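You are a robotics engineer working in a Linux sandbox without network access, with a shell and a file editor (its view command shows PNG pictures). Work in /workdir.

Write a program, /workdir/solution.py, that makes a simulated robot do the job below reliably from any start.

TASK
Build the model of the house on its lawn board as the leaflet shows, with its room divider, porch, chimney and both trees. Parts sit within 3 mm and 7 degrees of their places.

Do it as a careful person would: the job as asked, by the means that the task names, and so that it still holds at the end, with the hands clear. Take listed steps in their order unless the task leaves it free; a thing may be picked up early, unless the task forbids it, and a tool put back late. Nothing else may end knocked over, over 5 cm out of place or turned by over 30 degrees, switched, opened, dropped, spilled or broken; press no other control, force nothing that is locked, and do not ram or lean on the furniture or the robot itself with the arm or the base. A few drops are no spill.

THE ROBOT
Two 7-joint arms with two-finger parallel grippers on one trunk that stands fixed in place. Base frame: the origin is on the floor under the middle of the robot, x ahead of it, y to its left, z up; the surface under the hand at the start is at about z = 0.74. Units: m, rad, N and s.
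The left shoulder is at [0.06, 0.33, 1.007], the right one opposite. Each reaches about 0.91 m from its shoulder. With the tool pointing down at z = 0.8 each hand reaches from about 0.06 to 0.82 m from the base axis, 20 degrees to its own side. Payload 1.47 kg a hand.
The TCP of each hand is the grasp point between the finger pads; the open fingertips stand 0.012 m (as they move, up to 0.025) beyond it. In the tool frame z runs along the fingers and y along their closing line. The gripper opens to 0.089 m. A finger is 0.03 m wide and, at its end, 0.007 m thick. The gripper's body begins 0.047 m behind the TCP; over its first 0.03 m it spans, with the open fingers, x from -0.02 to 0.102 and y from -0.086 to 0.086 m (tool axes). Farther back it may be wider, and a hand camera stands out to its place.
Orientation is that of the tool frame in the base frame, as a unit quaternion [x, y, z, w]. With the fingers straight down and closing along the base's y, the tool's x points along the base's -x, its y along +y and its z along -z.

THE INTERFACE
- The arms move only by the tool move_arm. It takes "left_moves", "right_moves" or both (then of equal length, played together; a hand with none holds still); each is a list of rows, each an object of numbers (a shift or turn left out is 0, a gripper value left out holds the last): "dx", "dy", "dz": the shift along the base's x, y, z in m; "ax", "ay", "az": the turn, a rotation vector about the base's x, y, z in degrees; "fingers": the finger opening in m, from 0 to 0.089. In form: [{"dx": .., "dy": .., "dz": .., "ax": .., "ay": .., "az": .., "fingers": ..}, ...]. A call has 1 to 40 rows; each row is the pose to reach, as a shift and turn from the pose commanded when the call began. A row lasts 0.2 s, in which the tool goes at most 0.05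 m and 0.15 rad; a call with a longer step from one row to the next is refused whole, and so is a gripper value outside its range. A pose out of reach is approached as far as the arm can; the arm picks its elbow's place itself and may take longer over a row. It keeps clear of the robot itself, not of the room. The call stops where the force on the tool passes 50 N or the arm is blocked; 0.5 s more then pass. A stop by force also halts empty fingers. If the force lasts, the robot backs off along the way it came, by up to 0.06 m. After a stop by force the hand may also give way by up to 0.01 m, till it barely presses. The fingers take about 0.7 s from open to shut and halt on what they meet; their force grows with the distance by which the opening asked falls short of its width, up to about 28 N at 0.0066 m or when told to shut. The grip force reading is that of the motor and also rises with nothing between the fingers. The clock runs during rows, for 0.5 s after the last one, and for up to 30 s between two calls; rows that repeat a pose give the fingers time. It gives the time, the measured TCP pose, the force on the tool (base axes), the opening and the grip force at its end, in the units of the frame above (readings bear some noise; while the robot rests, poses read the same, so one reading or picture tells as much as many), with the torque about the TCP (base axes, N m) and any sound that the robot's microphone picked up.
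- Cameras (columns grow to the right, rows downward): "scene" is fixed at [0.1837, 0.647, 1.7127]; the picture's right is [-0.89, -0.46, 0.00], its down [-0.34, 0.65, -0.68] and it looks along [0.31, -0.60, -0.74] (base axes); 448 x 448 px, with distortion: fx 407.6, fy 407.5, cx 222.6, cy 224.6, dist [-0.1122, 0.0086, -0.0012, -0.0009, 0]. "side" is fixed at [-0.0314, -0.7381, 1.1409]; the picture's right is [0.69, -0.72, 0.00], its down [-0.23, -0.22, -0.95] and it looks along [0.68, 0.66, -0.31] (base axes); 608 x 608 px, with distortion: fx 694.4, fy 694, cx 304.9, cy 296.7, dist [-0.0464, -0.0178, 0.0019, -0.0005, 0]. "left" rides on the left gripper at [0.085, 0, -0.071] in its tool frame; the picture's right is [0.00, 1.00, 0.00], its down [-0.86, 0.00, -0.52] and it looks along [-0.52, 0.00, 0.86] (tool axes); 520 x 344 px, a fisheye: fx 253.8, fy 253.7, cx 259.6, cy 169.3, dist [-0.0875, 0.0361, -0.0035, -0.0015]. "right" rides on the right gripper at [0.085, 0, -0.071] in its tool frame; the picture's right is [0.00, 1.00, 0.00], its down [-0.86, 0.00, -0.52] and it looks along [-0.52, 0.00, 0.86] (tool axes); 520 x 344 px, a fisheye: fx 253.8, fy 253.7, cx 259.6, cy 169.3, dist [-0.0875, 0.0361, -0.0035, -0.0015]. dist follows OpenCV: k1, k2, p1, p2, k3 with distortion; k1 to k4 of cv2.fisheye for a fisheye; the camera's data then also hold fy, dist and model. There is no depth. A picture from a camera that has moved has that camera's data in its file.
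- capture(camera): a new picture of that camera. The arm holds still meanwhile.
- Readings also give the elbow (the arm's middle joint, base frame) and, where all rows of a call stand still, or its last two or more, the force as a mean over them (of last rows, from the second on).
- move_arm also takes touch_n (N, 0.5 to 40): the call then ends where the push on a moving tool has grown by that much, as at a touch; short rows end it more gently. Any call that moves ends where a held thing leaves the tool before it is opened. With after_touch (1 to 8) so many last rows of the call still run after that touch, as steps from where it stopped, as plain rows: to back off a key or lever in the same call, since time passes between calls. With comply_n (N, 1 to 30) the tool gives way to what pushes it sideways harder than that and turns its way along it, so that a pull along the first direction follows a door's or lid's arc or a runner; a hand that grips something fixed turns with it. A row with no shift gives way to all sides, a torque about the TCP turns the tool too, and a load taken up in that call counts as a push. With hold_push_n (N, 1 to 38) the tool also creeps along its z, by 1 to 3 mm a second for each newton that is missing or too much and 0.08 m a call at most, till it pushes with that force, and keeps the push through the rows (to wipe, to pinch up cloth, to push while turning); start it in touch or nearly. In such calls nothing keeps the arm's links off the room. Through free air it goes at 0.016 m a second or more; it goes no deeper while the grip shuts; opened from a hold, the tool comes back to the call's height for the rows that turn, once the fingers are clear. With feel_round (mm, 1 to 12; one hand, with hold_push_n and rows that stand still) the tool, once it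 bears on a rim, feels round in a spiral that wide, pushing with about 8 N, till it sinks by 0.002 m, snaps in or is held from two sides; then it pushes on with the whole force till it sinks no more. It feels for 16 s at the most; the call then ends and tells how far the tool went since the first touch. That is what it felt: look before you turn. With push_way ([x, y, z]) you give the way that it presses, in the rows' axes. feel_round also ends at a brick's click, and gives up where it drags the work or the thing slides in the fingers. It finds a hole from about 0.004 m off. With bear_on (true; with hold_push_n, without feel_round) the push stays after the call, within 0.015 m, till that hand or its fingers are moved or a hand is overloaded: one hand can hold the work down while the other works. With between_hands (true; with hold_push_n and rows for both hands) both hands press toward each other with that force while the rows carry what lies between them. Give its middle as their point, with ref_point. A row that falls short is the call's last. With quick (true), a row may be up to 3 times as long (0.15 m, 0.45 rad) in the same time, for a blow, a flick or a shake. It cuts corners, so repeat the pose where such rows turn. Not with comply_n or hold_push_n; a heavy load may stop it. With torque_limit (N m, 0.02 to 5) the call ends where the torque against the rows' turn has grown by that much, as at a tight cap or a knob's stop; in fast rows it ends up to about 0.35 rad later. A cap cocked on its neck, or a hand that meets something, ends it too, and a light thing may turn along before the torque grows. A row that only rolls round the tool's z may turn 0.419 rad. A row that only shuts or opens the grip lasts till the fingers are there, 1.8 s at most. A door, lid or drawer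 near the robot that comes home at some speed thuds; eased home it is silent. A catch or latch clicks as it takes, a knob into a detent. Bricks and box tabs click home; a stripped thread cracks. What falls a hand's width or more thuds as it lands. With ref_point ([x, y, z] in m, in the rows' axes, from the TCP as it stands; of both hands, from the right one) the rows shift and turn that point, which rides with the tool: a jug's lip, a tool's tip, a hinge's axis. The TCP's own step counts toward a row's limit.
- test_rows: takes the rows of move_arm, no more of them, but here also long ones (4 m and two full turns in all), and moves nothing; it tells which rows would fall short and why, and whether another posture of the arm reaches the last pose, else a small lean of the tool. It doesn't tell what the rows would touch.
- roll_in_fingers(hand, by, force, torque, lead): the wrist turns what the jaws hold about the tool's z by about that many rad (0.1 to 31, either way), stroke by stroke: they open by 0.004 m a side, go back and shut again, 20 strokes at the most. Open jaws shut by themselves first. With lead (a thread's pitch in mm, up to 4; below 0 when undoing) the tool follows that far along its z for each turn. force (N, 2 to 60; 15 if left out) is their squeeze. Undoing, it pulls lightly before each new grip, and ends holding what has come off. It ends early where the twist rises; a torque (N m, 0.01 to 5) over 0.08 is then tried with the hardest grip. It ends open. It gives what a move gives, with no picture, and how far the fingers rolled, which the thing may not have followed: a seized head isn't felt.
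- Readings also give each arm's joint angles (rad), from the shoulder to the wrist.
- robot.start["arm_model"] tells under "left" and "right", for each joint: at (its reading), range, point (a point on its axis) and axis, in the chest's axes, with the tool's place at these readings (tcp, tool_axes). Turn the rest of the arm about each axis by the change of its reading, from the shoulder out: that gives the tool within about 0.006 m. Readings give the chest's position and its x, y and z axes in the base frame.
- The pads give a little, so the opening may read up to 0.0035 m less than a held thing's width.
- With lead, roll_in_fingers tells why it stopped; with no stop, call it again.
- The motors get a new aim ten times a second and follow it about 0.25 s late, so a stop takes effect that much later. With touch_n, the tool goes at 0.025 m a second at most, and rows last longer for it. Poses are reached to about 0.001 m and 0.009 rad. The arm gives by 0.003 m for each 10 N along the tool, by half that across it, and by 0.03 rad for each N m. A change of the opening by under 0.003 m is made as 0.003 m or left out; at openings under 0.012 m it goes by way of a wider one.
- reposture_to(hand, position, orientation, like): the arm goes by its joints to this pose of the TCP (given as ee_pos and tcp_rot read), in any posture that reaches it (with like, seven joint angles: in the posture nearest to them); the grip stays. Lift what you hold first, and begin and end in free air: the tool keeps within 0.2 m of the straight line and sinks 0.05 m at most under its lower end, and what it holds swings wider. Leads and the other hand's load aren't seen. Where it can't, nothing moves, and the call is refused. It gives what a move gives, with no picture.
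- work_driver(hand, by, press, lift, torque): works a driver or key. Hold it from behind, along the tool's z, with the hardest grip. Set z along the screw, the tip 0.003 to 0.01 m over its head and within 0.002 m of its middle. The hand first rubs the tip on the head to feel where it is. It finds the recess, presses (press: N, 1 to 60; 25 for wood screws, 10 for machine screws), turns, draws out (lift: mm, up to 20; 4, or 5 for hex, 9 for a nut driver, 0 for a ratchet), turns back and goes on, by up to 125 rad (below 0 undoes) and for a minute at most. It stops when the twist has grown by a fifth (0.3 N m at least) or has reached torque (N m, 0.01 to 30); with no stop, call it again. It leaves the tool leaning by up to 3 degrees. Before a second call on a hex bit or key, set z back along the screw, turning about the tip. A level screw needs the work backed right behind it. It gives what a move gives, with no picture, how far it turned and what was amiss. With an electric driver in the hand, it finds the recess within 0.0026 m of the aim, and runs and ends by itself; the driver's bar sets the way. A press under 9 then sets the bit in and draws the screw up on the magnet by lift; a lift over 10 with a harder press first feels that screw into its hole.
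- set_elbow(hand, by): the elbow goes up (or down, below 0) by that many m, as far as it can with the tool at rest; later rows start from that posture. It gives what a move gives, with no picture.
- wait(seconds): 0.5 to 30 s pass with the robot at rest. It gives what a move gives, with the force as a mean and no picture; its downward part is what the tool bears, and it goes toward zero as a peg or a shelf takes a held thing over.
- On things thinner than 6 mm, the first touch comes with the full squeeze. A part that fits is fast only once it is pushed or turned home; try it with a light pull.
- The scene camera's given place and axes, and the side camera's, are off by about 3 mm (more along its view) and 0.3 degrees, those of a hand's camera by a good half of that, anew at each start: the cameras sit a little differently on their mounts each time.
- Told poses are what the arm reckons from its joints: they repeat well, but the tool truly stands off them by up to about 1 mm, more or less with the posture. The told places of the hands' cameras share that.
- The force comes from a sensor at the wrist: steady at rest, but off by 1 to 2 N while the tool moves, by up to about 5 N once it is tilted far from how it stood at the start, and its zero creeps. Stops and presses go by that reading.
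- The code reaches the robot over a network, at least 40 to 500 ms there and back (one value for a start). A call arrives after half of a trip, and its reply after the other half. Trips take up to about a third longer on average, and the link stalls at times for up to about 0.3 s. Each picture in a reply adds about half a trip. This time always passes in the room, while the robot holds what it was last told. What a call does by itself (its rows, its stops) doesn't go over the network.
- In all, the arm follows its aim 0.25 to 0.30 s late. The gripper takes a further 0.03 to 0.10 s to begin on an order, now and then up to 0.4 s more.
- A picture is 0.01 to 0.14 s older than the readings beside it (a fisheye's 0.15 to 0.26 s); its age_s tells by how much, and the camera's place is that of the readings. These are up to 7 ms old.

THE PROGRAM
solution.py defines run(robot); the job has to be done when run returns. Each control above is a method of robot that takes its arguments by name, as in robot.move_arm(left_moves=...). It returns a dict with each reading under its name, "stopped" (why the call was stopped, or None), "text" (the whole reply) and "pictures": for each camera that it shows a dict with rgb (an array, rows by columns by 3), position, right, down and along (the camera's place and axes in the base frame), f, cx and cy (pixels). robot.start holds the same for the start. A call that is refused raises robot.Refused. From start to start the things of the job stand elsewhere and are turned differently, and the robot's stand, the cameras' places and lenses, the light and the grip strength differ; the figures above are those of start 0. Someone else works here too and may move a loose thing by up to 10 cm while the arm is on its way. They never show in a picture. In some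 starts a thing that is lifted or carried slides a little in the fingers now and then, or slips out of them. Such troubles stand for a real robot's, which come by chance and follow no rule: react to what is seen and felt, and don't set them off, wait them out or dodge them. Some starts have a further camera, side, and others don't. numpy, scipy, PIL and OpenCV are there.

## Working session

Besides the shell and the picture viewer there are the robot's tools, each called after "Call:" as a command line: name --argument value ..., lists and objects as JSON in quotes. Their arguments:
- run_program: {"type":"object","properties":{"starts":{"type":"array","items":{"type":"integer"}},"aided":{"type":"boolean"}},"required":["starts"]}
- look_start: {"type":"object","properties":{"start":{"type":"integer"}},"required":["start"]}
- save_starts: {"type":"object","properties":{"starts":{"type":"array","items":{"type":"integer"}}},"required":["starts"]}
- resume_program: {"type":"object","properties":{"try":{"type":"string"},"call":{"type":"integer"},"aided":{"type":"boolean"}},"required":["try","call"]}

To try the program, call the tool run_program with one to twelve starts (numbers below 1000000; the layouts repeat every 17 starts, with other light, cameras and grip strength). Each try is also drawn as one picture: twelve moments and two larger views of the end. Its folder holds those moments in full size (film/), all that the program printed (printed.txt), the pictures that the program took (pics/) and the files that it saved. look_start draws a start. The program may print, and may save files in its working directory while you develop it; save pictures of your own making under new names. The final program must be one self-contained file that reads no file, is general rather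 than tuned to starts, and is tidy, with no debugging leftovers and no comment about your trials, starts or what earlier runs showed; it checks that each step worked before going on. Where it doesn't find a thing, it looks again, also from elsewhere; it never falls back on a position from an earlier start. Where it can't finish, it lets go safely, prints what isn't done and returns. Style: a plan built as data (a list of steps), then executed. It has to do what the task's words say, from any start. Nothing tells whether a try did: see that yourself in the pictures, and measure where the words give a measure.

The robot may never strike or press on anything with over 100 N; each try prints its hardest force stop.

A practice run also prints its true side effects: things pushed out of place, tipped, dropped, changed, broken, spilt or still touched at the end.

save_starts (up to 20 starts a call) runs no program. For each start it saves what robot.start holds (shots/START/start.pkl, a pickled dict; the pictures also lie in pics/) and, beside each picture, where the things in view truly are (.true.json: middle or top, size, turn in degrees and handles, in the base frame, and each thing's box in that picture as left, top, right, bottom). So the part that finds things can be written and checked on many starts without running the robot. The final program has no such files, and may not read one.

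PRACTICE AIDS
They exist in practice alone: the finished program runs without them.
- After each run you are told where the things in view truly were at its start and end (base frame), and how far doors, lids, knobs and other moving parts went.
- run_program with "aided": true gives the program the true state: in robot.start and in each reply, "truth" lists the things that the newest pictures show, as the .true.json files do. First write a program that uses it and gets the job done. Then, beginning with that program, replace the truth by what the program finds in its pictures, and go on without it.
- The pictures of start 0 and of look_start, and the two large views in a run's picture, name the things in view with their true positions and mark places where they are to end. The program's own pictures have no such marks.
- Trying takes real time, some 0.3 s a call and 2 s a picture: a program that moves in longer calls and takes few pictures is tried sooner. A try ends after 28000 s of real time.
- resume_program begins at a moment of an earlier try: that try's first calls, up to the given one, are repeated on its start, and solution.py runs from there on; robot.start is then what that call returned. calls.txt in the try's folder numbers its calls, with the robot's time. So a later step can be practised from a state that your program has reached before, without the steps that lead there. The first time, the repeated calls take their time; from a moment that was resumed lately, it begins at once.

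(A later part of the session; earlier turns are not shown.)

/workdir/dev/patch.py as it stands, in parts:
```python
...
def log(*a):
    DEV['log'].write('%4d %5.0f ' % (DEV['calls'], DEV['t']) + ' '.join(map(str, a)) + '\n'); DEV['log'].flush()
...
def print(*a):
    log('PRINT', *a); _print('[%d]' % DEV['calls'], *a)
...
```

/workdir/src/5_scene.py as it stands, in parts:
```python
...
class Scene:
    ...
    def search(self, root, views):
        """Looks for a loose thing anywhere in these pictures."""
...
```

Call:
run_program --starts '[1,2,3,4,5,6,7,9,10,11,12,14]' --aided true

```text
start 1: the program ran to its end; ended at 1288 s after 891 calls; force stops 0; side effects: none; picture: runs/012_start1/film.png
truly, at the start (base frame, m): room divider middle [0.631, 0.398, 0.784], turned -73.0 degrees; doorway wall middle [0.673, 0.411, 0.788], turned -73.0 degrees; window wall middle [0.715, 0.424, 0.788], turned -73.0 degrees; gable wall middle [0.757, 0.437, 0.806], turned -73.0 degrees; gable wall middle [0.799, 0.45, 0.806], turned -73.0 degrees; model door middle [0.529, -0.135, 0.777], turned -98.0 degrees; porch column middle [0.522, -0.191, 0.782], turned -98.0 degrees; porch column middle [0.514, -0.246, 0.782], turned -98.0 degrees; model fir middle [0.508, 0.151, 0.765], turned -34.0 degrees; model maple middle [0.614, -0.138, 0.772], turned -164.0 degrees; model chimney middle [0.57, -0.254, 0.818], turned -98.0 degrees; porch canopy middle [0.519, 0.153, 0.745], turned -103.0 degrees; model roof middle [0.751, -0.282, 0.771], turned 0.0 degrees; small parts holder middle [0.55, -0.195, 0.749], turned -98.0 degrees
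truly, at the end (base frame, m): room divider middle [0.706, 0.135, 0.786], turned -180.0 degrees; doorway wall middle [0.655, 0.1, 0.79], turned -90.0 degrees; window wall middle [0.757, 0.1, 0.79], turned -90.0 degrees; gable wall middle [0.706, 0.019, 0.808], turned 0.0 degrees; gable wall middle [0.706, 0.181, 0.808], turned 0.0 degrees; model door middle [0.655, 0.1, 0.779], turned -90.0 degrees; porch column middle [0.627, 0.128, 0.784], turned -90.0 degrees; porch column middle [0.627, 0.072, 0.784], turned -59.0 degrees; model fir middle [0.505, 0.37, 0.755], turned -1.0 degrees; model maple middle [0.614, -0.138, 0.772], turned -164.0 degrees; model chimney middle [0.734, 0.05, 0.82], turned 0.0 degrees; porch canopy middle [0.628, 0.1, 0.813], turned -90.0 degrees; model roof middle [0.706, 0.101, 0.847], turned -90.0 degrees; lawn board middle [0.681, 0.1, 0.75], turned -90.0 degrees; wall holder middle [0.719, 0.425, 0.749], turned -73.0 degrees; small parts holder middle [0.55, -0.194, 0.749], turned -98.0 degrees
[604] roof: it does not go home
[698] roof: it does not go home
[793] roof: it does not go home
[804] roof: it had to be put back
[889] maple: there is no place to put the maple
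[891] maple: there is no place to put the maple
[891] maple: there is no place to put the maple
[891] maple: there is no place to put the maple
[891] maple: there is no place to put the maple
[891] maple: there is no place to put the maple
[891] Stopped, because the maple could not be done. Not done: build maple, build fir, inspect

start 2: the program ran to its end; ended at 844 s after 560 calls; force stops 0; side effects: none; picture: runs/012_start2/film.png
truly, at the start (base frame, m): room divider middle [0.629, 0.394, 0.784], turned -120.0 degrees; doorway wall middle [0.667, 0.372, 0.788], turned -120.0 degrees; window wall middle [0.705, 0.35, 0.788], turned -120.0 degrees; gable wall middle [0.743, 0.328, 0.806], turned -120.0 degrees; gable wall middle [0.781, 0.306, 0.806], turned -120.0 degrees; model door middle [0.544, -0.145, 0.777], turned -89.0 degrees; porch column middle [0.544, -0.201, 0.782], turned -89.0 degrees; porch column middle [0.545, -0.257, 0.782], turned -89.0 degrees; model fir middle [0.521, -0.03, 0.765], turned 173.0 degrees; model maple middle [0.515, -0.39, 0.772], turned 32.0 degrees; model chimney middle [0.601, -0.257, 0.818], turned -89.0 degrees; porch canopy middle [0.52, -0.038, 0.745], turned -116.0 degrees; model roof middle [0.739, -0.332, 0.771], turned -100.0 degrees; small parts holder middle [0.572, -0.201, 0.749], turned -89.0 degrees; lawn board middle [0.68, 0.05, 0.75], turned -90.0 degrees; wall holder middle [0.705, 0.35, 0.749], turned -120.0 degrees
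truly, at the end (base frame, m): room divider middle [0.705, 0.085, 0.786], turned -180.0 degrees; doorway wall middle [0.655, 0.05, 0.79], turned -90.0 degrees; window wall middle [0.757, 0.05, 0.79], turned 90.0 degrees; gable wall middle [0.706, -0.031, 0.808], turned -180.0 degrees; gable wall middle [0.705, 0.13, 0.808], turned 180.0 degrees; model door middle [0.654, 0.05, 0.779], turned -90.0 degrees; porch column middle [0.626, 0.078, 0.784], turned -88.0 degrees; porch column middle [0.626, 0.022, 0.784], turned -45.0 degrees; model fir middle [0.625, 0.171, 0.795], turned 95.0 degrees; model maple middle [0.625, -0.072, 0.784], turned 57.0 degrees; model chimney middle [0.734, 0.0, 0.82], turned 0.0 degrees; porch canopy middle [0.626, 0.051, 0.813], turned -90.0 degrees; model roof middle [0.705, 0.049, 0.847], turned -90.0 degrees
[560] The house is built.

start 3: the program ran to its end; ended at 860 s after 636 calls; force stops 0; side effects: none; picture: runs/012_start3/film.png
truly, at the start (base frame, m): room divider middle [0.659, 0.25, 0.784], turned -86.0 degrees; doorway wall middle [0.703, 0.253, 0.788], turned -86.0 degrees; window wall middle [0.747, 0.256, 0.788], turned -86.0 degrees; gable wall middle [0.791, 0.259, 0.806], turned -86.0 degrees; gable wall middle [0.835, 0.261, 0.806], turned -86.0 degrees; model door middle [0.476, -0.264, 0.777], turned -95.0 degrees; porch column middle [0.471, -0.32, 0.782], turned -95.0 degrees; porch column middle [0.466, -0.376, 0.782], turned -95.0 degrees; model fir middle [0.464, 0.025, 0.755], turned 6.0 degrees; model maple middle [0.48, -0.081, 0.782], turned -83.0 degrees; model chimney middle [0.522, -0.381, 0.818], turned -95.0 degrees; porch canopy middle [0.47, -0.107, 0.745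], turned -97.0 degrees; model roof middle [0.657, -0.404, 0.771], turned -97.0 degrees; small parts holder middle [0.499, -0.322, 0.749], turned -95.0 degrees; lawn board middle [0.63, -0.05, 0.75], turned -90.0 degrees
truly, at the end (base frame, m): room divider middle [0.655, -0.016, 0.786], turned -180.0 degrees; doorway wall middle [0.604, -0.05, 0.79], turned -90.0 degrees; window wall middle [0.706, -0.05, 0.79], turned -90.0 degrees; gable wall middle [0.655, -0.131, 0.808], turned 0.0 degrees; gable wall middle [0.655, 0.031, 0.808], turned 0.0 degrees; model door middle [0.604, -0.05, 0.779], turned -90.0 degrees; porch column middle [0.576, -0.022, 0.784], turned -90.0 degrees; porch column middle [0.576, -0.078, 0.784], turned -32.0 degrees; model fir middle [0.575, 0.072, 0.795], turned 56.0 degrees; model maple middle [0.575, -0.173, 0.784], turned -95.0 degrees; model chimney middle [0.683, -0.1, 0.82], turned -90.0 degrees; porch canopy middle [0.576, -0.05, 0.813], turned -90.0 degrees; model roof middle [0.655, -0.051, 0.847], turned -90.0 degrees; small parts holder middle [0.498, -0.322, 0.749], turned -95.0 degrees
[394] canopy: the right hand was stopped: stopped in row 5 (right hand): the held thing left the tool; the commanded pose is now the measured one
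[636] The house is built.

start 4: the program ran to its end; ended at 196 s after 114 calls; force stops 0; side effects: none; picture: runs/012_start4/film.png
truly, at the start (base frame, m): room divider middle [0.688, 0.281, 0.784], turned -86.0 degrees; doorway wall middle [0.732, 0.284, 0.788], turned -86.0 degrees; window wall middle [0.776, 0.287, 0.788], turned -86.0 degrees; gable wall middle [0.82, 0.29, 0.806], turned -86.0 degrees; gable wall middle [0.864, 0.293, 0.806], turned -86.0 degrees; model door middle [0.532, -0.214, 0.777], turned -90.0 degrees; porch column middle [0.532, -0.27, 0.782], turned -90.0 degrees; porch column middle [0.532, -0.326, 0.782], turned -90.0 degrees; model fir middle [0.556, 0.039, 0.755], turned 8.0 degrees; model maple middle [0.468, -0.327, 0.772], turned 37.0 degrees; model chimney middle [0.588, -0.326, 0.818], turned -90.0 degrees; porch canopy middle [0.517, 0.139, 0.745], turned 68.0 degrees; model roof middle [0.73, -0.299, 0.771], turned -93.0 degrees; small parts holder middle [0.56, -0.27, 0.749], turned -90.0 degrees; lawn board middle [0.68, 0.0, 0.75], turned -90.0 degrees
truly, at the end (base frame, m): room divider middle [0.705, 0.034, 0.786], turned 180.0 degrees; doorway wall middle [0.615, 0.276, 0.788], turned -86.0 degrees; window wall middle [0.659, 0.279, 0.788], turned -86.0 degrees; gable wall middle [0.703, 0.282, 0.806], turned -86.0 degrees; gable wall middle [0.746, 0.285, 0.806], turned -86.0 degrees; model door middle [0.52, -0.274, 0.77], turned -1.0 degrees; porch column middle [0.532, -0.27, 0.782], turned -90.0 degrees; porch column middle [0.532, -0.326, 0.782], turned -90.0 degrees; model fir middle [0.556, 0.039, 0.755], turned 8.0 degrees; model maple middle [0.468, -0.327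, 0.772], turned 37.0 degrees; model chimney middle [0.588, -0.326, 0.818], turned -90.0 degrees; porch canopy middle [0.513, 0.121, 0.745], turned 60.0 degrees; model roof middle [0.73, -0.299, 0.771], turned -93.0 degrees; lawn board middle [0.68, 0.0, 0.75], turned -90.0 degrees; wall holder middle [0.658, 0.279, 0.749], turned -86.0 degrees; small parts holder middle [0.56, -0.27, 0.749], turned -90.0 degrees
[101] door: the right hand was stopped: stopped in row 5 (right hand): the held thing left the tool; the commanded pose is now the measured one
[114] door: there is no place to put the door
[114] door: there is no place to put the door
[114] door: there is no place to put the door
[114] door: there is no place to put the door
[114] door: there is no place to put the door
[114] Stopped, because the door could not be done. Not done: build door, build doorway wall, draw_near board, build window wall, build gable, build gable, push_back rack, build column, build column, build canopy, build roof, build chimney, push_back board, build maple, build fir, inspect

start 5: the program ran to its end; ended at 1126 s after 812 calls; force stops 0; side effects: none; picture: runs/012_start5/film.png
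truly, at the start (base frame, m): room divider middle [0.694, 0.403, 0.784], turned -124.0 degrees; doorway wall middle [0.731, 0.379, 0.788], turned -124.0 degrees; window wall middle [0.767, 0.354, 0.788], turned -124.0 degrees; gable wall middle [0.803, 0.329, 0.806], turned -124.0 degrees; gable wall middle [0.84, 0.304, 0.806], turned -124.0 degrees; model door middle [0.524, -0.155, 0.777], turned -91.0 degrees; porch column middle [0.522, -0.211, 0.782], turned -91.0 degrees; porch column middle [0.521, -0.266, 0.782], turned -91.0 degrees; model fir middle [0.553, -0.375, 0.755], turned -23.0 degrees; model maple middle [0.53, 0.062, 0.772], turned 138.0 degrees; model chimney middle [0.577, -0.268, 0.818], turned -91.0 degrees; porch canopy middle [0.522, -0.064, 0.745], turned 111.0 degrees; model roof middle [0.728, -0.295, 0.771], turned -116.0 degrees; small parts holder middle [0.55, -0.211, 0.749], turned -91.0 degrees; lawn board middle [0.68, 0.05, 0.75], turned -90.0 degrees
truly, at the end (base frame, m): room divider middle [0.705, 0.085, 0.786], turned -180.0 degrees; doorway wall middle [0.655, 0.05, 0.79], turned -90.0 degrees; window wall middle [0.757, 0.05, 0.79], turned 90.0 degrees; gable wall middle [0.706, -0.031, 0.808], turned 180.0 degrees; gable wall middle [0.706, 0.132, 0.808], turned -180.0 degrees; model door middle [0.655, 0.05, 0.779], turned -90.0 degrees; porch column middle [0.627, 0.078, 0.784], turned -90.0 degrees; porch column middle [0.627, 0.022, 0.784], turned -46.0 degrees; model fir middle [0.625, 0.173, 0.795], turned 82.0 degrees; model maple middle [0.626, -0.072, 0.784], turned 127.0 degrees; model chimney middle [0.734, 0.001, 0.82], turned 0.0 degrees; porch canopy middle [0.627, 0.05, 0.813], turned 90.0 degrees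; model roof middle [0.706, 0.05, 0.847], turned -90.0 degrees
[487] roof: it does not go home
[569] roof: it does not go home
[812] The house is built.

start 6: the program ran to its end; ended at 509 s after 371 calls; force stops 0; side effects: none; picture: runs/012_start6/film.png
truly, at the start (base frame, m): room divider middle [0.485, 0.236, 0.784], turned -91.0 degrees; doorway wall middle [0.529, 0.235, 0.788], turned -91.0 degrees; window wall middle [0.573, 0.234, 0.788], turned -91.0 degrees; gable wall middle [0.617, 0.233, 0.806], turned -91.0 degrees; gable wall middle [0.661, 0.232, 0.806], turned -91.0 degrees; model door middle [0.454, -0.279, 0.777], turned -91.0 degrees; porch column middle [0.453, -0.335, 0.782], turned -91.0 degrees; porch column middle [0.451, -0.391, 0.782], turned -91.0 degrees; model fir middle [0.428, -0.043, 0.755], turned -114.0 degrees; model maple middle [0.548, -0.488, 0.772], turned -69.0 degrees; model chimney middle [0.507, -0.392, 0.818], turned -91.0 degrees; porch canopy middle [0.472, 0.035, 0.745], turned 23.0 degrees; model roof middle [0.676, -0.332, 0.771], turned -166.0 degrees; small parts holder middle [0.481, -0.335, 0.749], turned -91.0 degrees; lawn board middle [0.63, -0.05, 0.75], turned -90.0 degrees; wall holder middle [0.573, 0.234, 0.749], turned -91.0 degrees
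truly, at the end (base frame, m): room divider middle [0.655, -0.015, 0.786], turned -180.0 degrees; doorway wall middle [0.604, -0.05, 0.79], turned -90.0 degrees; window wall middle [0.706, -0.05, 0.79], turned -90.0 degrees; gable wall middle [0.655, -0.131, 0.808], turned 180.0 degrees; gable wall middle [0.655, 0.031, 0.808], turned -180.0 degrees; model door middle [0.605, -0.05, 0.779], turned -90.0 degrees; porch column middle [0.576, -0.021, 0.784], turned -90.0 degrees; porch column middle [0.576, -0.077, 0.784], turned -46.0 degrees; model fir middle [0.428, -0.043, 0.755], turned -114.0 degrees; model maple middle [0.548, -0.488, 0.772], turned -69.0 degrees; model chimney middle [0.507, -0.392, 0.818], turned -91.0 degrees; porch canopy middle [0.478, 0.039, 0.745], turned 21.0 degrees; model roof middle [0.676, -0.332, 0.771], turned -166.0 degrees; lawn board middle [0.63, -0.05, 0.75], turned -90.0 degrees; wall holder middle [0.573, 0.234, 0.749], turned -91.0 degrees; small parts holder middle [0.481, -0.335, 0.749], turned -91.0 degrees
[365] canopy: the fingers closed on 0.0 mm
[371] canopy: it has moved
[371] canopy: there is no place to put the canopy
[371] canopy: there is no place to put the canopy
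[371] canopy: there is no place to put the canopy
[371] canopy: there is no place to put the canopy
[371] Stopped, because the canopy could not be done. Not done: build canopy, build roof, build chimney, push_back board, build maple, build fir, inspect

start 7: the program ran to its end; ended at 134 s after 79 calls; force stops 0; side effects: none; picture: runs/012_start7/film.png
truly, at the start (base frame, m): room divider middle [0.582, 0.362, 0.784], turned -104.0 degrees; doorway wall middle [0.624, 0.351, 0.788], turned -104.0 degrees; window wall middle [0.667, 0.34, 0.788], turned -104.0 degrees; gable wall middle [0.709, 0.329, 0.806], turned -104.0 degrees; gable wall middle [0.752, 0.318, 0.806], turned -104.0 degrees; model door middle [0.481, -0.174, 0.777], turned -91.0 degrees; porch column middle [0.48, -0.23, 0.782], turned -91.0 degrees; porch column middle [0.479, -0.286, 0.782], turned -91.0 degrees; model fir middle [0.474, -0.351, 0.758], turned -169.0 degrees; model maple middle [0.781, -0.104, 0.772], turned -101.0 degrees; model chimney middle [0.535, -0.287, 0.818], turned -91.0 degrees; porch canopy middle [0.472, 0.071, 0.745], turned 103.0 degrees; model roof middle [0.676, -0.307, 0.771], turned -70.0 degrees; small parts holder middle [0.508, -0.231, 0.749], turned -91.0 degrees; lawn board middle [0.63, 0.05, 0.75], turned -90.0 degrees
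truly, at the end (base frame, m): room divider middle [0.655, 0.084, 0.786], turned -180.0 degrees; doorway wall middle [0.624, 0.351, 0.788], turned -104.0 degrees; window wall middle [0.667, 0.34, 0.788], turned -104.0 degrees; gable wall middle [0.709, 0.329, 0.806], turned -104.0 degrees; gable wall middle [0.752, 0.318, 0.806], turned -104.0 degrees; model door middle [0.572, 0.072, 0.764], turned -168.0 degrees; porch column middle [0.48, -0.23, 0.782], turned -91.0 degrees; porch column middle [0.479, -0.286, 0.782], turned -91.0 degrees; model fir middle [0.474, -0.351, 0.758], turned -169.0 degrees; model maple middle [0.781, -0.104, 0.772], turned -101.0 degrees; model chimney middle [0.535, -0.287, 0.818], turned -91.0 degrees; porch canopy middle [0.472, 0.071, 0.745], turned 103.0 degrees; model roof middle [0.676, -0.307, 0.771], turned -70.0 degrees; lawn board middle [0.63, 0.05, 0.75], turned -90.0 degrees; small parts holder middle [0.508, -0.231, 0.749], turned -91.0 degrees; wall holder middle [0.667, 0.34, 0.749], turned -104.0 degrees
[66] door: the right hand was stopped: stopped in row 11 (right hand): the held thing left the tool; the commanded pose is now the measured one
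[79] door: there is no place to put the door
[79] door: there is no place to put the door
[79] door: there is no place to put the door
[79] door: there is no place to put the door
[79] door: there is no place to put the door
[79] Stopped, because the door could not be done. Not done: build door, build doorway wall, draw_near board, build window wall, build gable, build gable, push_back rack, build column, build column, build canopy, build roof, build chimney, push_back board, build maple, build fir, inspect

start 9: the program ran to its end; ended at 1012 s after 629 calls; force stops 0; side effects: none; picture: runs/012_start9/film.png
truly, at the start (base frame, m): room divider middle [0.673, 0.219, 0.784], turned -86.0 degrees; doorway wall middle [0.717, 0.222, 0.788], turned -86.0 degrees; window wall middle [0.761, 0.225, 0.788], turned -86.0 degrees; gable wall middle [0.805, 0.229, 0.806], turned -86.0 degrees; gable wall middle [0.849, 0.232, 0.806], turned -86.0 degrees; model door middle [0.509, -0.249, 0.777], turned -89.0 degrees; porch column middle [0.51, -0.305, 0.782], turned -89.0 degrees; porch column middle [0.511, -0.361, 0.782], turned -89.0 degrees; model fir middle [0.505, -0.153, 0.765], turned -171.0 degrees; model maple middle [0.52, -0.451, 0.772], turned 141.0 degrees; model chimney middle [0.567, -0.36, 0.818], turned -89.0 degrees; porch canopy middle [0.514, -0.14, 0.745], turned -110.0 degrees; model roof middle [0.701, -0.357, 0.771], turned 88.0 degrees; small parts holder middle [0.538, -0.304, 0.749], turned -89.0 degrees
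truly, at the end (base frame, m): room divider middle [0.706, -0.015, 0.786], turned -180.0 degrees; doorway wall middle [0.655, -0.05, 0.79], turned -90.0 degrees; window wall middle [0.757, -0.05, 0.79], turned -90.0 degrees; gable wall middle [0.706, -0.131, 0.808], turned 0.0 degrees; gable wall middle [0.706, 0.031, 0.808], turned 0.0 degrees; model door middle [0.655, -0.05, 0.779], turned -90.0 degrees; porch column middle [0.626, -0.023, 0.784], turned -90.0 degrees; porch column middle [0.626, -0.078, 0.784], turned -45.0 degrees; model fir middle [0.625, 0.072, 0.795], turned 70.0 degrees; model maple middle [0.626, -0.173, 0.784], turned 174.0 degrees; model chimney middle [0.734, -0.101, 0.82], turned -90.0 degrees; porch canopy middle [0.627, -0.051, 0.813], turned -90.0 degrees; model roof middle [0.706, -0.051, 0.847], turned -90.0 degrees; small parts holder middle [0.538, -0.304, 0.749], turned -89.0 degrees
[629] The house is built.

start 10: the program ran to its end; ended at 803 s after 553 calls; force stops 0; side effects: none; picture: runs/012_start10/film.png
truly, at the start (base frame, m): room divider middle [0.605, 0.295, 0.784], turned -123.0 degrees; doorway wall middle [0.641, 0.27, 0.788], turned -123.0 degrees; window wall middle [0.678, 0.246, 0.788], turned -123.0 degrees; gable wall middle [0.715, 0.222, 0.806], turned -123.0 degrees; gable wall middle [0.751, 0.198, 0.806], turned -123.0 degrees; model door middle [0.414, -0.276, 0.777], turned -95.0 degrees; porch column middle [0.409, -0.332, 0.782], turned -95.0 degrees; porch column middle [0.404, -0.388, 0.782], turned -95.0 degrees; model fir middle [0.438, 0.017, 0.755], turned 47.0 degrees; model maple middle [0.491, -0.493, 0.772], turned -89.0 degrees; model chimney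 middle [0.46, -0.393, 0.818], turned -95.0 degrees; porch canopy middle [0.406, -0.072, 0.745], turned -4.0 degrees; model roof middle [0.635, -0.349, 0.771], turned 58.0 degrees; small parts holder middle [0.437, -0.335, 0.749], turned -95.0 degrees; lawn board middle [0.58, -0.05, 0.75], turned -90.0 degrees; leaflet middle [0.907, -0.317, 0.873], turned -98.0 degrees
truly, at the end (base frame, m): room divider middle [0.605, -0.016, 0.786], turned -180.0 degrees; doorway wall middle [0.554, -0.05, 0.79], turned -90.0 degrees; window wall middle [0.656, -0.05, 0.79], turned 90.0 degrees; gable wall middle [0.605, -0.131, 0.808], turned 180.0 degrees; gable wall middle [0.605, 0.031, 0.808], turned -180.0 degrees; model door middle [0.554, -0.05, 0.779], turned -90.0 degrees; porch column middle [0.526, -0.023, 0.784], turned -90.0 degrees; porch column middle [0.526, -0.079, 0.784], turned -45.0 degrees; model fir middle [0.525, 0.071, 0.795], turned 114.0 degrees; model maple middle [0.525, -0.172, 0.784], turned -43.0 degrees; model chimney middle [0.633, -0.101, 0.82], turned -90.0 degrees; porch canopy middle [0.525, -0.051, 0.813], turned -90.0 degrees; model roof middle [0.605, -0.05, 0.847], turned -90.0 degrees; small parts holder middle [0.437, -0.335, 0.749], turned -95.0 degrees
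[553] The house is built.

start 11: the program ran to its end; ended at 2633 s after 2187 calls; force stops 0; side effects: none; picture: runs/012_start11/film.png
truly, at the start (base frame, m): room divider middle [0.407, 0.376, 0.784], turned -90.0 degrees; doorway wall middle [0.451, 0.377, 0.788], turned -90.0 degrees; window wall middle [0.495, 0.377, 0.788], turned -90.0 degrees; gable wall middle [0.539, 0.377, 0.806], turned -90.0 degrees; gable wall middle [0.583, 0.377, 0.806], turned -90.0 degrees; model door middle [0.385, -0.148, 0.777], turned -95.0 degrees; porch column middle [0.381, -0.204, 0.782], turned -95.0 degrees; porch column middle [0.376, -0.26, 0.782], turned -95.0 degrees; model fir middle [0.368, 0.062, 0.755], turned 90.0 degrees; model maple middle [0.411, -0.361, 0.772], turned 59.0 degrees; model chimney middle [0.432, -0.264, 0.818], turned -95.0 degrees; porch canopy middle [0.358, -0.031, 0.745], turned -84.0 degrees; model roof middle [0.565, -0.231, 0.771], turned -101.0 degrees; lawn board middle [0.53, 0.05, 0.75], turned -90.0 degrees; wall holder middle [0.495, 0.377, 0.749], turned -90.0 degrees; small parts holder middle [0.408, -0.206, 0.749], turned -95.0 degrees
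truly, at the end (base frame, m): room divider middle [0.559, 0.087, 0.786], turned -180.0 degrees; doorway wall middle [0.508, 0.052, 0.79], turned -90.0 degrees; window wall middle [0.61, 0.052, 0.79], turned -90.0 degrees; gable wall middle [0.558, -0.029, 0.808], turned 180.0 degrees; gable wall middle [0.558, 0.133, 0.808], turned -180.0 degrees; model door middle [0.507, 0.052, 0.779], turned -90.0 degrees; porch column middle [0.479, 0.08, 0.784], turned -90.0 degrees; porch column middle [0.48, 0.024, 0.784], turned -59.0 degrees; model fir middle [0.368, 0.06, 0.755], turned 90.0 degrees; model maple middle [0.411, -0.361, 0.772], turned 59.0 degrees; model chimney middle [0.431, -0.263, 0.818], turned -95.0 degrees; porch canopy middle [0.479, 0.052, 0.813], turned -90.0 degrees; model roof middle [0.569, -0.228, 0.771], turned -101.0 degrees; small parts holder middle [0.408, -0.205, 0.749], turned -95.0 degrees; lawn board middle [0.533, 0.051, 0.75], turned -90.0 degrees; leaflet middle [0.86, -0.248, 0.873], turned -101.0 degrees
[480] roof: it does not go home
[573] roof: it does not go home
[670] roof: it does not go home
[681] roof: it had to be put back
[787] roof: it does not go home
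[879] roof: it does not go home
[973] roof: it does not go home
[984] roof: it had to be put back
[1090] roof: it does not go home
[1182] roof: it does not go home
[1277] roof: it does not go home
[1288] roof: it had to be put back
[1391] roof: it does not go home
[1483] roof: it does not go home
[1575] roof: it does not go home
[1586] roof: it had to be put back
[1691] roof: it does not go home
[1782] roof: it does not go home
[1871] roof: it does not go home
[1882] roof: it had to be put back
[1989] roof: it does not go home
[2080] roof: it does not go home
[2174] roof: it does not go home
[2185] roof: it had to be put back
[2187] Stopped, because the roof could not be done. Not done: build roof, build chimney, push_back board, build maple, build fir, inspect

start 12: the program ran to its end; ended at 845 s after 602 calls; force stops 0; side effects: none; picture: runs/012_start12/film.png
truly, at the start (base frame, m): room divider middle [0.609, 0.206, 0.784], turned -103.0 degrees; doorway wall middle [0.652, 0.196, 0.788], turned -103.0 degrees; window wall middle [0.695, 0.186, 0.788], turned -103.0 degrees; gable wall middle [0.738, 0.176, 0.806], turned -103.0 degrees; gable wall middle [0.781, 0.166, 0.806], turned -103.0 degrees; model door middle [0.465, -0.307, 0.777], turned -96.0 degrees; porch column middle [0.459, -0.363, 0.782], turned -96.0 degrees; porch column middle [0.453, -0.419, 0.782], turned -96.0 degrees; model fir middle [0.44, -0.472, 0.755], turned -142.0 degrees; model maple middle [0.77, -0.275, 0.772], turned 85.0 degrees; model chimney middle [0.509, -0.425, 0.818], turned -96.0 degrees; porch canopy middle [0.479, -0.15, 0.745], turned -88.0 degrees; model roof middle [0.666, -0.421, 0.771], turned -2.0 degrees; small parts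 holder middle [0.487, -0.366, 0.749], turned -96.0 degrees; lawn board middle [0.63, -0.1, 0.75], turned -90.0 degrees
truly, at the end (base frame, m): room divider middle [0.655, -0.065, 0.786], turned -180.0 degrees; doorway wall middle [0.604, -0.1, 0.79], turned -90.0 degrees; window wall middle [0.706, -0.1, 0.79], turned -90.0 degrees; gable wall middle [0.656, -0.181, 0.808], turned 180.0 degrees; gable wall middle [0.656, -0.019, 0.808], turned 180.0 degrees; model door middle [0.605, -0.1, 0.779], turned -90.0 degrees; porch column middle [0.576, -0.072, 0.784], turned -90.0 degrees; porch column middle [0.577, -0.128, 0.784], turned -45.0 degrees; model fir middle [0.575, 0.022, 0.795], turned -11.0 degrees; model maple middle [0.575, -0.223, 0.784], turned 95.0 degrees; model chimney middle [0.683, -0.15, 0.82], turned -90.0 degrees; porch canopy middle [0.577, -0.1, 0.813], turned -90.0 degrees; model roof middle [0.656, -0.1, 0.847], turned -90.0 degrees; small parts holder middle [0.487, -0.366, 0.749], turned -97.0 degrees
[602] The house is built.

start 14: the program ran to its end; ended at 412 s after 239 calls; force stops 0; side effects: none; picture: runs/012_start14/film.png
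truly, at the start (base frame, m): room divider middle [0.593, 0.361, 0.784], turned -91.0 degrees; doorway wall middle [0.637, 0.36, 0.788], turned -91.0 degrees; window wall middle [0.681, 0.359, 0.788], turned -91.0 degrees; gable wall middle [0.725, 0.359, 0.806], turned -91.0 degrees; gable wall middle [0.769, 0.358, 0.806], turned -91.0 degrees; model door middle [0.561, -0.157, 0.777], turned -84.0 degrees; porch column middle [0.567, -0.213, 0.782], turned -84.0 degrees; porch column middle [0.572, -0.269, 0.782], turned -84.0 degrees; model fir middle [0.555, -0.351, 0.755], turned -86.0 degrees; model maple middle [0.622, -0.208, 0.782], turned -84.0 degrees; model chimney middle [0.628, -0.263, 0.818], turned -84.0 degrees; porch canopy middle [0.552, 0.033, 0.745], turned -49.0 degrees; model roof middle [0.779, -0.299, 0.771], turned -101.0 degrees; small parts holder middle [0.595, -0.21, 0.749], turned -84.0 degrees; lawn board middle [0.73, 0.05, 0.75], turned -90.0 degrees; wall holder middle [0.681, 0.359, 0.749], turned -91.0 degrees
truly, at the end (base frame, m): room divider middle [0.725, 0.086, 0.786], turned -180.0 degrees; doorway wall middle [0.674, 0.052, 0.79], turned -90.0 degrees; window wall middle [0.669, 0.359, 0.788], turned -91.0 degrees; gable wall middle [0.713, 0.359, 0.806], turned -91.0 degrees; gable wall middle [0.757, 0.358, 0.806], turned -91.0 degrees; model door middle [0.674, 0.052, 0.779], turned -89.0 degrees; porch column middle [0.567, -0.213, 0.782], turned -84.0 degrees; porch column middle [0.572, -0.269, 0.782], turned -84.0 degrees; model fir middle [0.555, -0.351, 0.755], turned -86.0 degrees; model maple middle [0.622, -0.208, 0.782], turned -84.0 degrees; model chimney middle [0.628, -0.263, 0.818], turned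 -84.0 degrees; porch canopy middle [0.711, -0.146, 0.745], turned 0.0 degrees; model roof middle [0.779, -0.299, 0.771], turned -101.0 degrees; lawn board middle [0.7, 0.052, 0.75], turned -90.0 degrees; wall holder middle [0.668, 0.359, 0.749], turned -91.0 degrees; small parts holder middle [0.594, -0.21, 0.749], turned -84.0 degrees
[233] window wall: there is no way to take it to its place
[235] window wall: there is no way to take it to its place
[237] window wall: there is no way to take it to its place
[239] window wall: there is no way to take it to its place
[239] window wall: there is no way to take it to its place
[239] window wall: there is no way to take it to its place
[239] Stopped, because the window wall could not be done. Not done: build window wall, build gable, build gable, push_back rack, build column, build column, build canopy, build roof, build chimney, push_back board, build maple, build fir, inspect
```

```bash
cd /workdir; for s in 1 5 11 2; do echo == $s; awk '/STEP 13/{f=1} /STEP 14/{f=0} f' runs/012_start$s/log.txt | grep -E "TAKE|sight|move.* (5|7|12)$" | head -9 | cut -c1-150; done; grep -h "sight.* roof" runs/012_start{2,3,5,9,10,12,1}/log.txt | awk '{print}' | grep -E " 5[45]\.[0-9]\]" | cut -c12-90 | head -12
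```

```text
== 1
 484   712 TAKE roof right tilt 2/0 stretch 0.93/0.95 hold [-25.    0.   78.6] to [ 724.5 -228.3  740.1]
 494   730   move r by [  0.2   0.9 -35.3] err [-0.3 -0.5 -0.3  0.3 -0.   0.1] F [-0.4, -0.2, 0.0] w20.4 5
 506   750 TAKE roof right tilt 30/30 stretch 0.79/0.97 hold [38.8  0.  80.9] to [704.4 100.6 813.8]
 516   769   move r by [  8.4  16.1 -31. ] err [-0.2  0.3  0.   0.2  0.1  0. ] F [-0.5, 0.2, 0.2] w20.4 5
 523   780  sight 0.97 roof on board [-1.  23.9 87.5] lean [-0.6 -0.4] yaw -0.1 true[-0.  -1.1 -0.3] t0
 526   786   move r by [  0.    0.  -21.1] err [ 0.   0.2 -0.4  0.   0.   0. ] F [-0.6, 0.0, -1.0] w10.0 5
 528   786  sight 0.89 roof on board [-0.6 25.1 65.9] lean [0.1 0.1] yaw -0.1 true[ 0.5 -1.2  0.4] t1
 531   793   move r by [  0.    0.  -13.9] err [ 0.2 -0.7  4.5 -0.3 -0.4 -0. ] F [0.5, 0.3, 4.1] w10.0 7
 532   795   move r by [ 0.   0.  -5.3] err [-0.1  0.4  5.1  0.3 -0.1  0.1] F [-1.8, -0.7, 9.4] w10.0 12
== 5
 384   548 TAKE roof right tilt 20/20 stretch 0.84/0.97 hold [33.4  0.  80.2] to [702.8  49.7 814.2]
 394   566   move r by [  5.5  10.5 -32.3] err [0.3 0.  0.4 0.1 0.3 0.1] F [0.0, 0.2, -0.6] w20.5 5
 401   576  sight 0.91 roof on board [-0.7 24.1 86.7] lean [-0.2 -0.5] yaw 0.0 true[ 0.1 -1.2  1.4] t1
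 405   583   move r by [  0.    0.  -20.5] err [-0.3  0.3 -0.1  0.   0.   0. ] F [0.0, -0.2, -2.1] w9.9 5
 407   583  sight 0.87 roof on board [-0.6 25.4 66.4] lean [-0.   0.2] yaw 0.1 true[ 0.4 -0.8  1.1] t0
 411   591   move r by [  0.    0.  -14.4] err [ 0.   0.1  3.8  0.  -0.2 -0. ] F [-1.1, 0.0, 2.7] w9.9 7
 412   593   move r by [ 0.   0.  -4.8] err [-0.1  0.5  4.7  0.1 -0.1  0.1] F [-2.8, 0.0, 7.6] w9.9 12
 414   593  sight 0.89 roof on board [-0.5 25.5 56.1] lean [-0.1 -0. ] yaw 0.2 true[ 0.8 -0.6  0.9] t0
 417   596  sight 0.94 roof on board [-0.1 25.2 59.5] lean [-0.3  0.3] yaw 0.1 true[ 0.7 -1.2  1.1] t0
== 11
 379   491 TAKE roof right tilt 0/0 stretch 0.68/0.87 hold [-0.   0.  78.6] to [554.5  51.1 815.1]
 389   508   move r by [ -0.9   0.6 -34.8] err [-0.8 -0.1  0.2 -0.   0.  -0.1] F [0.2, 0.4, -0.6] w20.0 5
 396   517  sight 0.93 roof on board [-1.4 23.5 87. ] lean [-0.3 -0.3] yaw -0.1 true[-0.2 -0.8  0.5] t0
 401   524   move r by [  0.    0.  -20.6] err [ 0.3  0.1 -0.2  0.   0.   0. ] F [-0.2, 0.3, -1.5] w10.0 5
 403   524  sight 0.89 roof on board [-1.  24.8 66.2] lean [0.1 0. ] yaw -0.0 true[ 0.  -1.7  0.6] t0
 408   533   move r by [  0.    0.  -13.2] err [ 0.6  0.7  3.9 -0.2 -0.2 -0. ] F [0.4, 0.6, 3.4] w10.0 7
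 409   534   move r by [ 0.   0.  -4.9] err [0.  0.2 4.9 0.  0.  0. ] F [-1.8, -1.0, 10.1] w10.0 12
 411   534  sight 0.88 roof on board [-0.8 25.1 56.3] lean [-0.1 -0.3] yaw -0.0 true[-1.  -1.7  0.5] t0
 414   537  sight 0.91 roof on board [-0.7 24.1 59.9] lean [0.1 0. ] yaw -0.1 true[-0.8 -1.9  0.9] t0
== 2
 411   604 TAKE roof right tilt 20/20 stretch 0.91/0.97 hold [33.4  0.  80.2] to [704.7  49.2 815.9]
 421   623   move r by [  3.   11.7 -33.1] err [ 0.5 -0.6  0.4 -0.2  0.1  0. ] F [-0.8, 0.4, -0.5] w20.4 5
 428   634  sight 0.96 roof on board [-1.4 25.1 89.5] lean [ 0.3 -0.2] yaw -0.2 true[ 0.2 -0.8  0.5] t1
 433   642   move r by [  0.    0.  -23.3] err [-0.1  0.2 -0.3  0.   0.   0. ] F [-0.8, 0.5, -1.3] w10.0 5
 435   642  sight 0.86 roof on board [-0.7 25.9 66.7] lean [-0.2  0.1] yaw -0.2 true[-0.1 -0.5  0.3] t0
 437   648   move r by [  0.    0.  -13.9] err [-0.2 -0.4  3.5 -0.1 -0.1 -0. ] F [-0.7, 0.8, 2.5] w10.0 7
 438   649   move r by [ 0.   0.  -4.4] err [ 0.3  0.4  4.2  0.2 -0.1 -0.1] F [-2.1, 0.7, 7.0] w10.0 12
 440   649  sight 0.90 roof on board [ 0.2 25.5 55.2] lean [ 0.1 -0.2] yaw 0.2 true[ 0.8 -1.2  0.3] t0
 444   655  sight 0.97 roof on board [ 0.5 24.9 55.1] lean [0.  0.2] yaw 0.2 true[ 0.2 -0.6 -0. ] t0
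 sight 0.90 roof on board [ 0.2 25.5 55.2] lean [ 0.1 -0.2] yaw 0.2 true[ 0.8 -
 sight 0.97 roof on board [ 0.5 24.9 55.1] lean [0.  0.2] yaw 0.2 true[ 0.2 -0.
 sight 0.96 roof on board [ 0.9 24.9 55.5] lean [ 0.1 -0.1] yaw 0.1 true[-0.7 -
 sight 0.97 roof on board [ 0.6 25.3 55.7] lean [-0.1 -0. ] yaw -0.0 true[ 0.1 
 sight 0.95 roof on board [-0.  25.1 55.3] lean [-0.1 -0.1] yaw 0.0 true[ 0.  -
 sight 0.83 roof on board [-0.7 25.5 55.6] lean [ 0.  -0.5] yaw 0.0 true[ 0.3 -
 sight 0.96 roof on board [ 0.2 25.2 55.3] lean [ 0. -0.] yaw -0.2 true[ 0.1 -3
 sight 0.90 roof on board [-0.6 25.5 55.9] lean [-0. -0.] yaw -0.0 true[-0.1  0
 sight 0.97 roof on board [ 0.1 25.4 55.6] lean [ 0.1 -0.2] yaw -0.0 true[0.5 0
 sight 0.75 roof on board [-1.3 26.1 55.2] lean [0.1 0.5] yaw 0.1 true[ 1.3 -0.
 sight 0.93 roof on board [-0.9 25.5 55.1] lean [0.2 0. ] yaw -0.1 true[1.3 1.2
```

```bash
cd /workdir; awk '$1>=412 && $1<=419' runs/012_start5/log.txt | grep -v -E "text|fit" | cut -c1-140; echo; awk '$1>=355 && $1<=371' runs/012_start6/log.txt | grep -v -E "repo" | cut -c1-150; echo; cat > dev/slides.py <<'EOF'
import sys,glob,re,numpy as np
for d in sorted(glob.glob('/workdir/runs/%03d_start*'%int(sys.argv[1]))):
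    out=[];first=True
    for l in open(d+'/log.txt'):
        if ' TAKE ' in l: first=True;prev=np.zeros(3);touched=False
        if 'as much as' in l: touched=True
        m=re.search(r'^ *(\d+) +\d+ +inhand (.*) true \[(.*?)\] est \[(.*?)\] \[(.*?)\] tilt (\S+) (\d+)',l)
        if m and not touched:
            t,e,r=(np.array(list(map(float,m[k].split()))) for k in (3,4,5))
            if np.linalg.norm(t-prev)>(3.3 if first else 2) or abs(r[1])>2.5 or abs(float(m[6])-float(m[7]))>2.5: out.append('%s %s%s true%s est%s r%.0f t%s/%s'%(m[1],m[2][:6],'*' if first else '',t,e,r[1],m[6],m[7]))
            prev=t;first=False
    print(d.split('_')[-1],' | '.join(out)[:420])
EOF
python3 dev/slides.py 12
```

```text
 412   593   move r by [ 0.   0.  -4.8] err [-0.1  0.5  4.7  0.1 -0.1  0.1] F [-2.8, 0.0, 7.6] w9.9 12
 414   593   inhand roof true [ 0.6 -0.7  1.7] est [0.3 0.1 0.6] [-0.1  0.   0.2] tilt 0 0
 414   593  sight 0.89 roof on board [-0.5 25.5 56.1] lean [-0.1 -0. ] yaw 0.2 true[ 0.8 -0.6  0.9] t0
 415   596   move r by [ 0.   0.  12.4] err [-0.2 -0.6 -9.5  0.   0.3 -0. ] F [0.1, 0.2, -1.8] w9.9 
 417   596   inhand roof true [ 1.1 -0.6  2. ] est [0.4 0.1 0.6] [ 0.  -0.1  0.2] tilt 0 0
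 417   596  sight 0.94 roof on board [-0.1 25.2 59.5] lean [-0.3  0.3] yaw 0.1 true[ 0.7 -1.2  1.1] t0
 418   599   move r by [-0.7 -0.6  6.8] err [-0.5 -0.4  0.5  0.  -0.1 -0.3] F [-0.3, -0.2, -1.8] w9.9 
 419   600   move r by [ 0.2  0.4 -0.5] err [-0.3 -0.4  0.   0.1  0.1  0.1] F [0.0, 0.0, -1.4] w9.9 

 355   483   move l by [ 0.   0.  24.5] err [ 0.6 -0.1 -0.5  0.  -0.   0. ] F [0.6, 0.3, 0.6] w88.8 
 357   487   move r by [  0.    0.  152.2] err [ 0.6 -1.1  0.4 -0.1 -0.  -0.1] F [0.3, -0.6, -1.1] w20.8 
 359   489   fit [359] canopy [ 1.6  1.1  1.7  4.4  1.8 -0.2] [135 135] c0.95 true[1.4 2.2 2.4] t0
 360   492   move r by [  -0.    -0.6 -188.7] err [ 0.3 -0.7 -0.2  0.  -0.   0.1] F [-0.1, -0.1, -0.2] w88.8 
 361   492   fit [361] canopy [-1.5  0.9 -2.1 -4.6 -2.2 -0.2] [195 195] c0.88 true[-0.3  3.5  0.3] t0
 363   494   move r by [ -1.1   2.2 -10.1] err [-1.1 -0.5  0.3  0.2  0.4 -0.2] F [0.0, -0.2, -0.1] w88.8 
 364   496   move r by [  1.3   0.5 -35.3] err [ 0.7 -0.3 -0.4 -0.1  0.  -0.2] F [-0.1, -0.1, -0.4] w88.8 5
 365   498   grip r 0 w0.0 F [-3.6, -2.1, 12.9]
 365   498 PRINT canopy: the fingers closed on 0.0 mm
 366   500   grip r 0.012 w11.9 F [-0.4, -0.6, 2.6]
 367   501   move r by [-0.1  0.  30. ] err [-2.  -1.9 -8.9  0.1 -0.1  0. ] F [0.1, -0.4, -0.2] w11.9 
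 367   501 TAKE canopy left tilt 0/0 stretch 0.66/0.87 hold [-0.   0.  26.2] to [573.7 -46.5 808.2]
 368   504   move r by [  0.    0.  204.3] err [ 0.4 -0.8  0.8 -0.2 -0.  -0.1] F [0.3, -0.2, -0.2] w11.9 
 371   509   fit [371] canopy [ 8.5 -0.5  1.3  2.9  1.5 -2.7] [134 137] c0.96 true[ 2.4 -1.3  1.6] t0
 371   509 PRINT canopy: it has moved
 371   509 PRINT canopy: there is no place to put the canopy
 371   509 PRINT canopy: there is no place to put the canopy
 371   509 PRINT canopy: there is no place to put the canopy
 371   509 PRINT canopy: there is no place to put the canopy
 371   509 PRINT Stopped, because the canopy could not be done. Not done: build canopy, build roof, build chimney, push_back board, build maple, build
 371   509 END real 624 cpu 98

start1 
start10 71 door* true[ 4.6  0.3 -1.5] est[0.5 0.1 0.7] r1 t1/0 | 268 column* true[ 3.  -1.4  0.2] est[ 0.4 -0.   0.4] r0 t1/1 | 302 column* true[ 3.3 -2.3 -0.2] est[ 1.1 -0.1  0.1] r0 t1/1 | 378 roof* true[ 3.9 -0.4  1. ] est[ 0.1 -0.   0.4] r0 t0/0 | 414 chimne* true[ 3.  -1.6 -0.5] est[ 0.5 -0.2  0.2] r0 t0/0
start11 
start12 481 maple true[-1.1 -0.8  0.7] est[-0.9 -0.1 -0.2] r1 t3/0
start14 
start2 128 doorwa* true[ 1.6 -0.4  7.1] est[-0.5 -0.2  6. ] r0 t0/1 | 212 gable* true[-1.2 -1.3  7.7] est[-1.9 -0.1  5.4] r-0 t0/0
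start3 49 divide* true[ 3.2 -0.2  1.4] est[ 1.  -0.1  0.7] r0 t0/0 | 115 doorwa* true[3.6 0.  1.7] est[1.2 0.3 0.4] r-0 t0/0 | 248 gable* true[ 3.  -0.4  1.6] est[0.5 0.2 0.1] r-0 t0/0 | 333 column* true[ 2.1 -0.4  2.9] est[ 0.8 -0.2  0.6] r0 t0/0 | 365 maple* true[ 2.6 -0.3  2.8] est[ 0.9 -0.1  0.4] r0 t1/1 | 460 roof* true[ 2.9 -0.   1.8] est[ 1.2 -0.  -0.3] r0 t1/1 | 546 chimne* true[ 3.6 -1.   1.3] est[ 0.3 -0.8  1.6] r
start4 
start5 162 window* true[-4.5 -0.   4.4] est[-3.   0.1  3.7] r-4 t4/1 | 169 window true[-4.5 -0.6  4.4] est[-3.2  0.1  3.9] r-4 t0/3 | 173 window true[-4.1  0.1  3.8] est[-3.4  0.1  3.9] r-4 t0/3 | 262 gable* true[ 3.2 -0.8  0.2] est[ 0.5 -0.1 -0.3] r0 t1/1 | 365 canopy* true[ 1.9 -1.   5.4] est[-0.5 -0.   6. ] r3 t2/0 | 372 canopy true[ 2.5 -0.4  5.8] est[-0.5 -0.   6. ] r3 t1/3 | 376 canopy true[ 1.4 -0.4  5.3] est[-0.5 -0
start6 70 door* true[ 4.7  0.2 -0.1] est[ 0. -0.  0.] r-0 t0/1 | 336 column* true[3.1 3.3 1.4] est[ 0.7 -0.1  0.4] r0 t0/1
start7 
start9 
```

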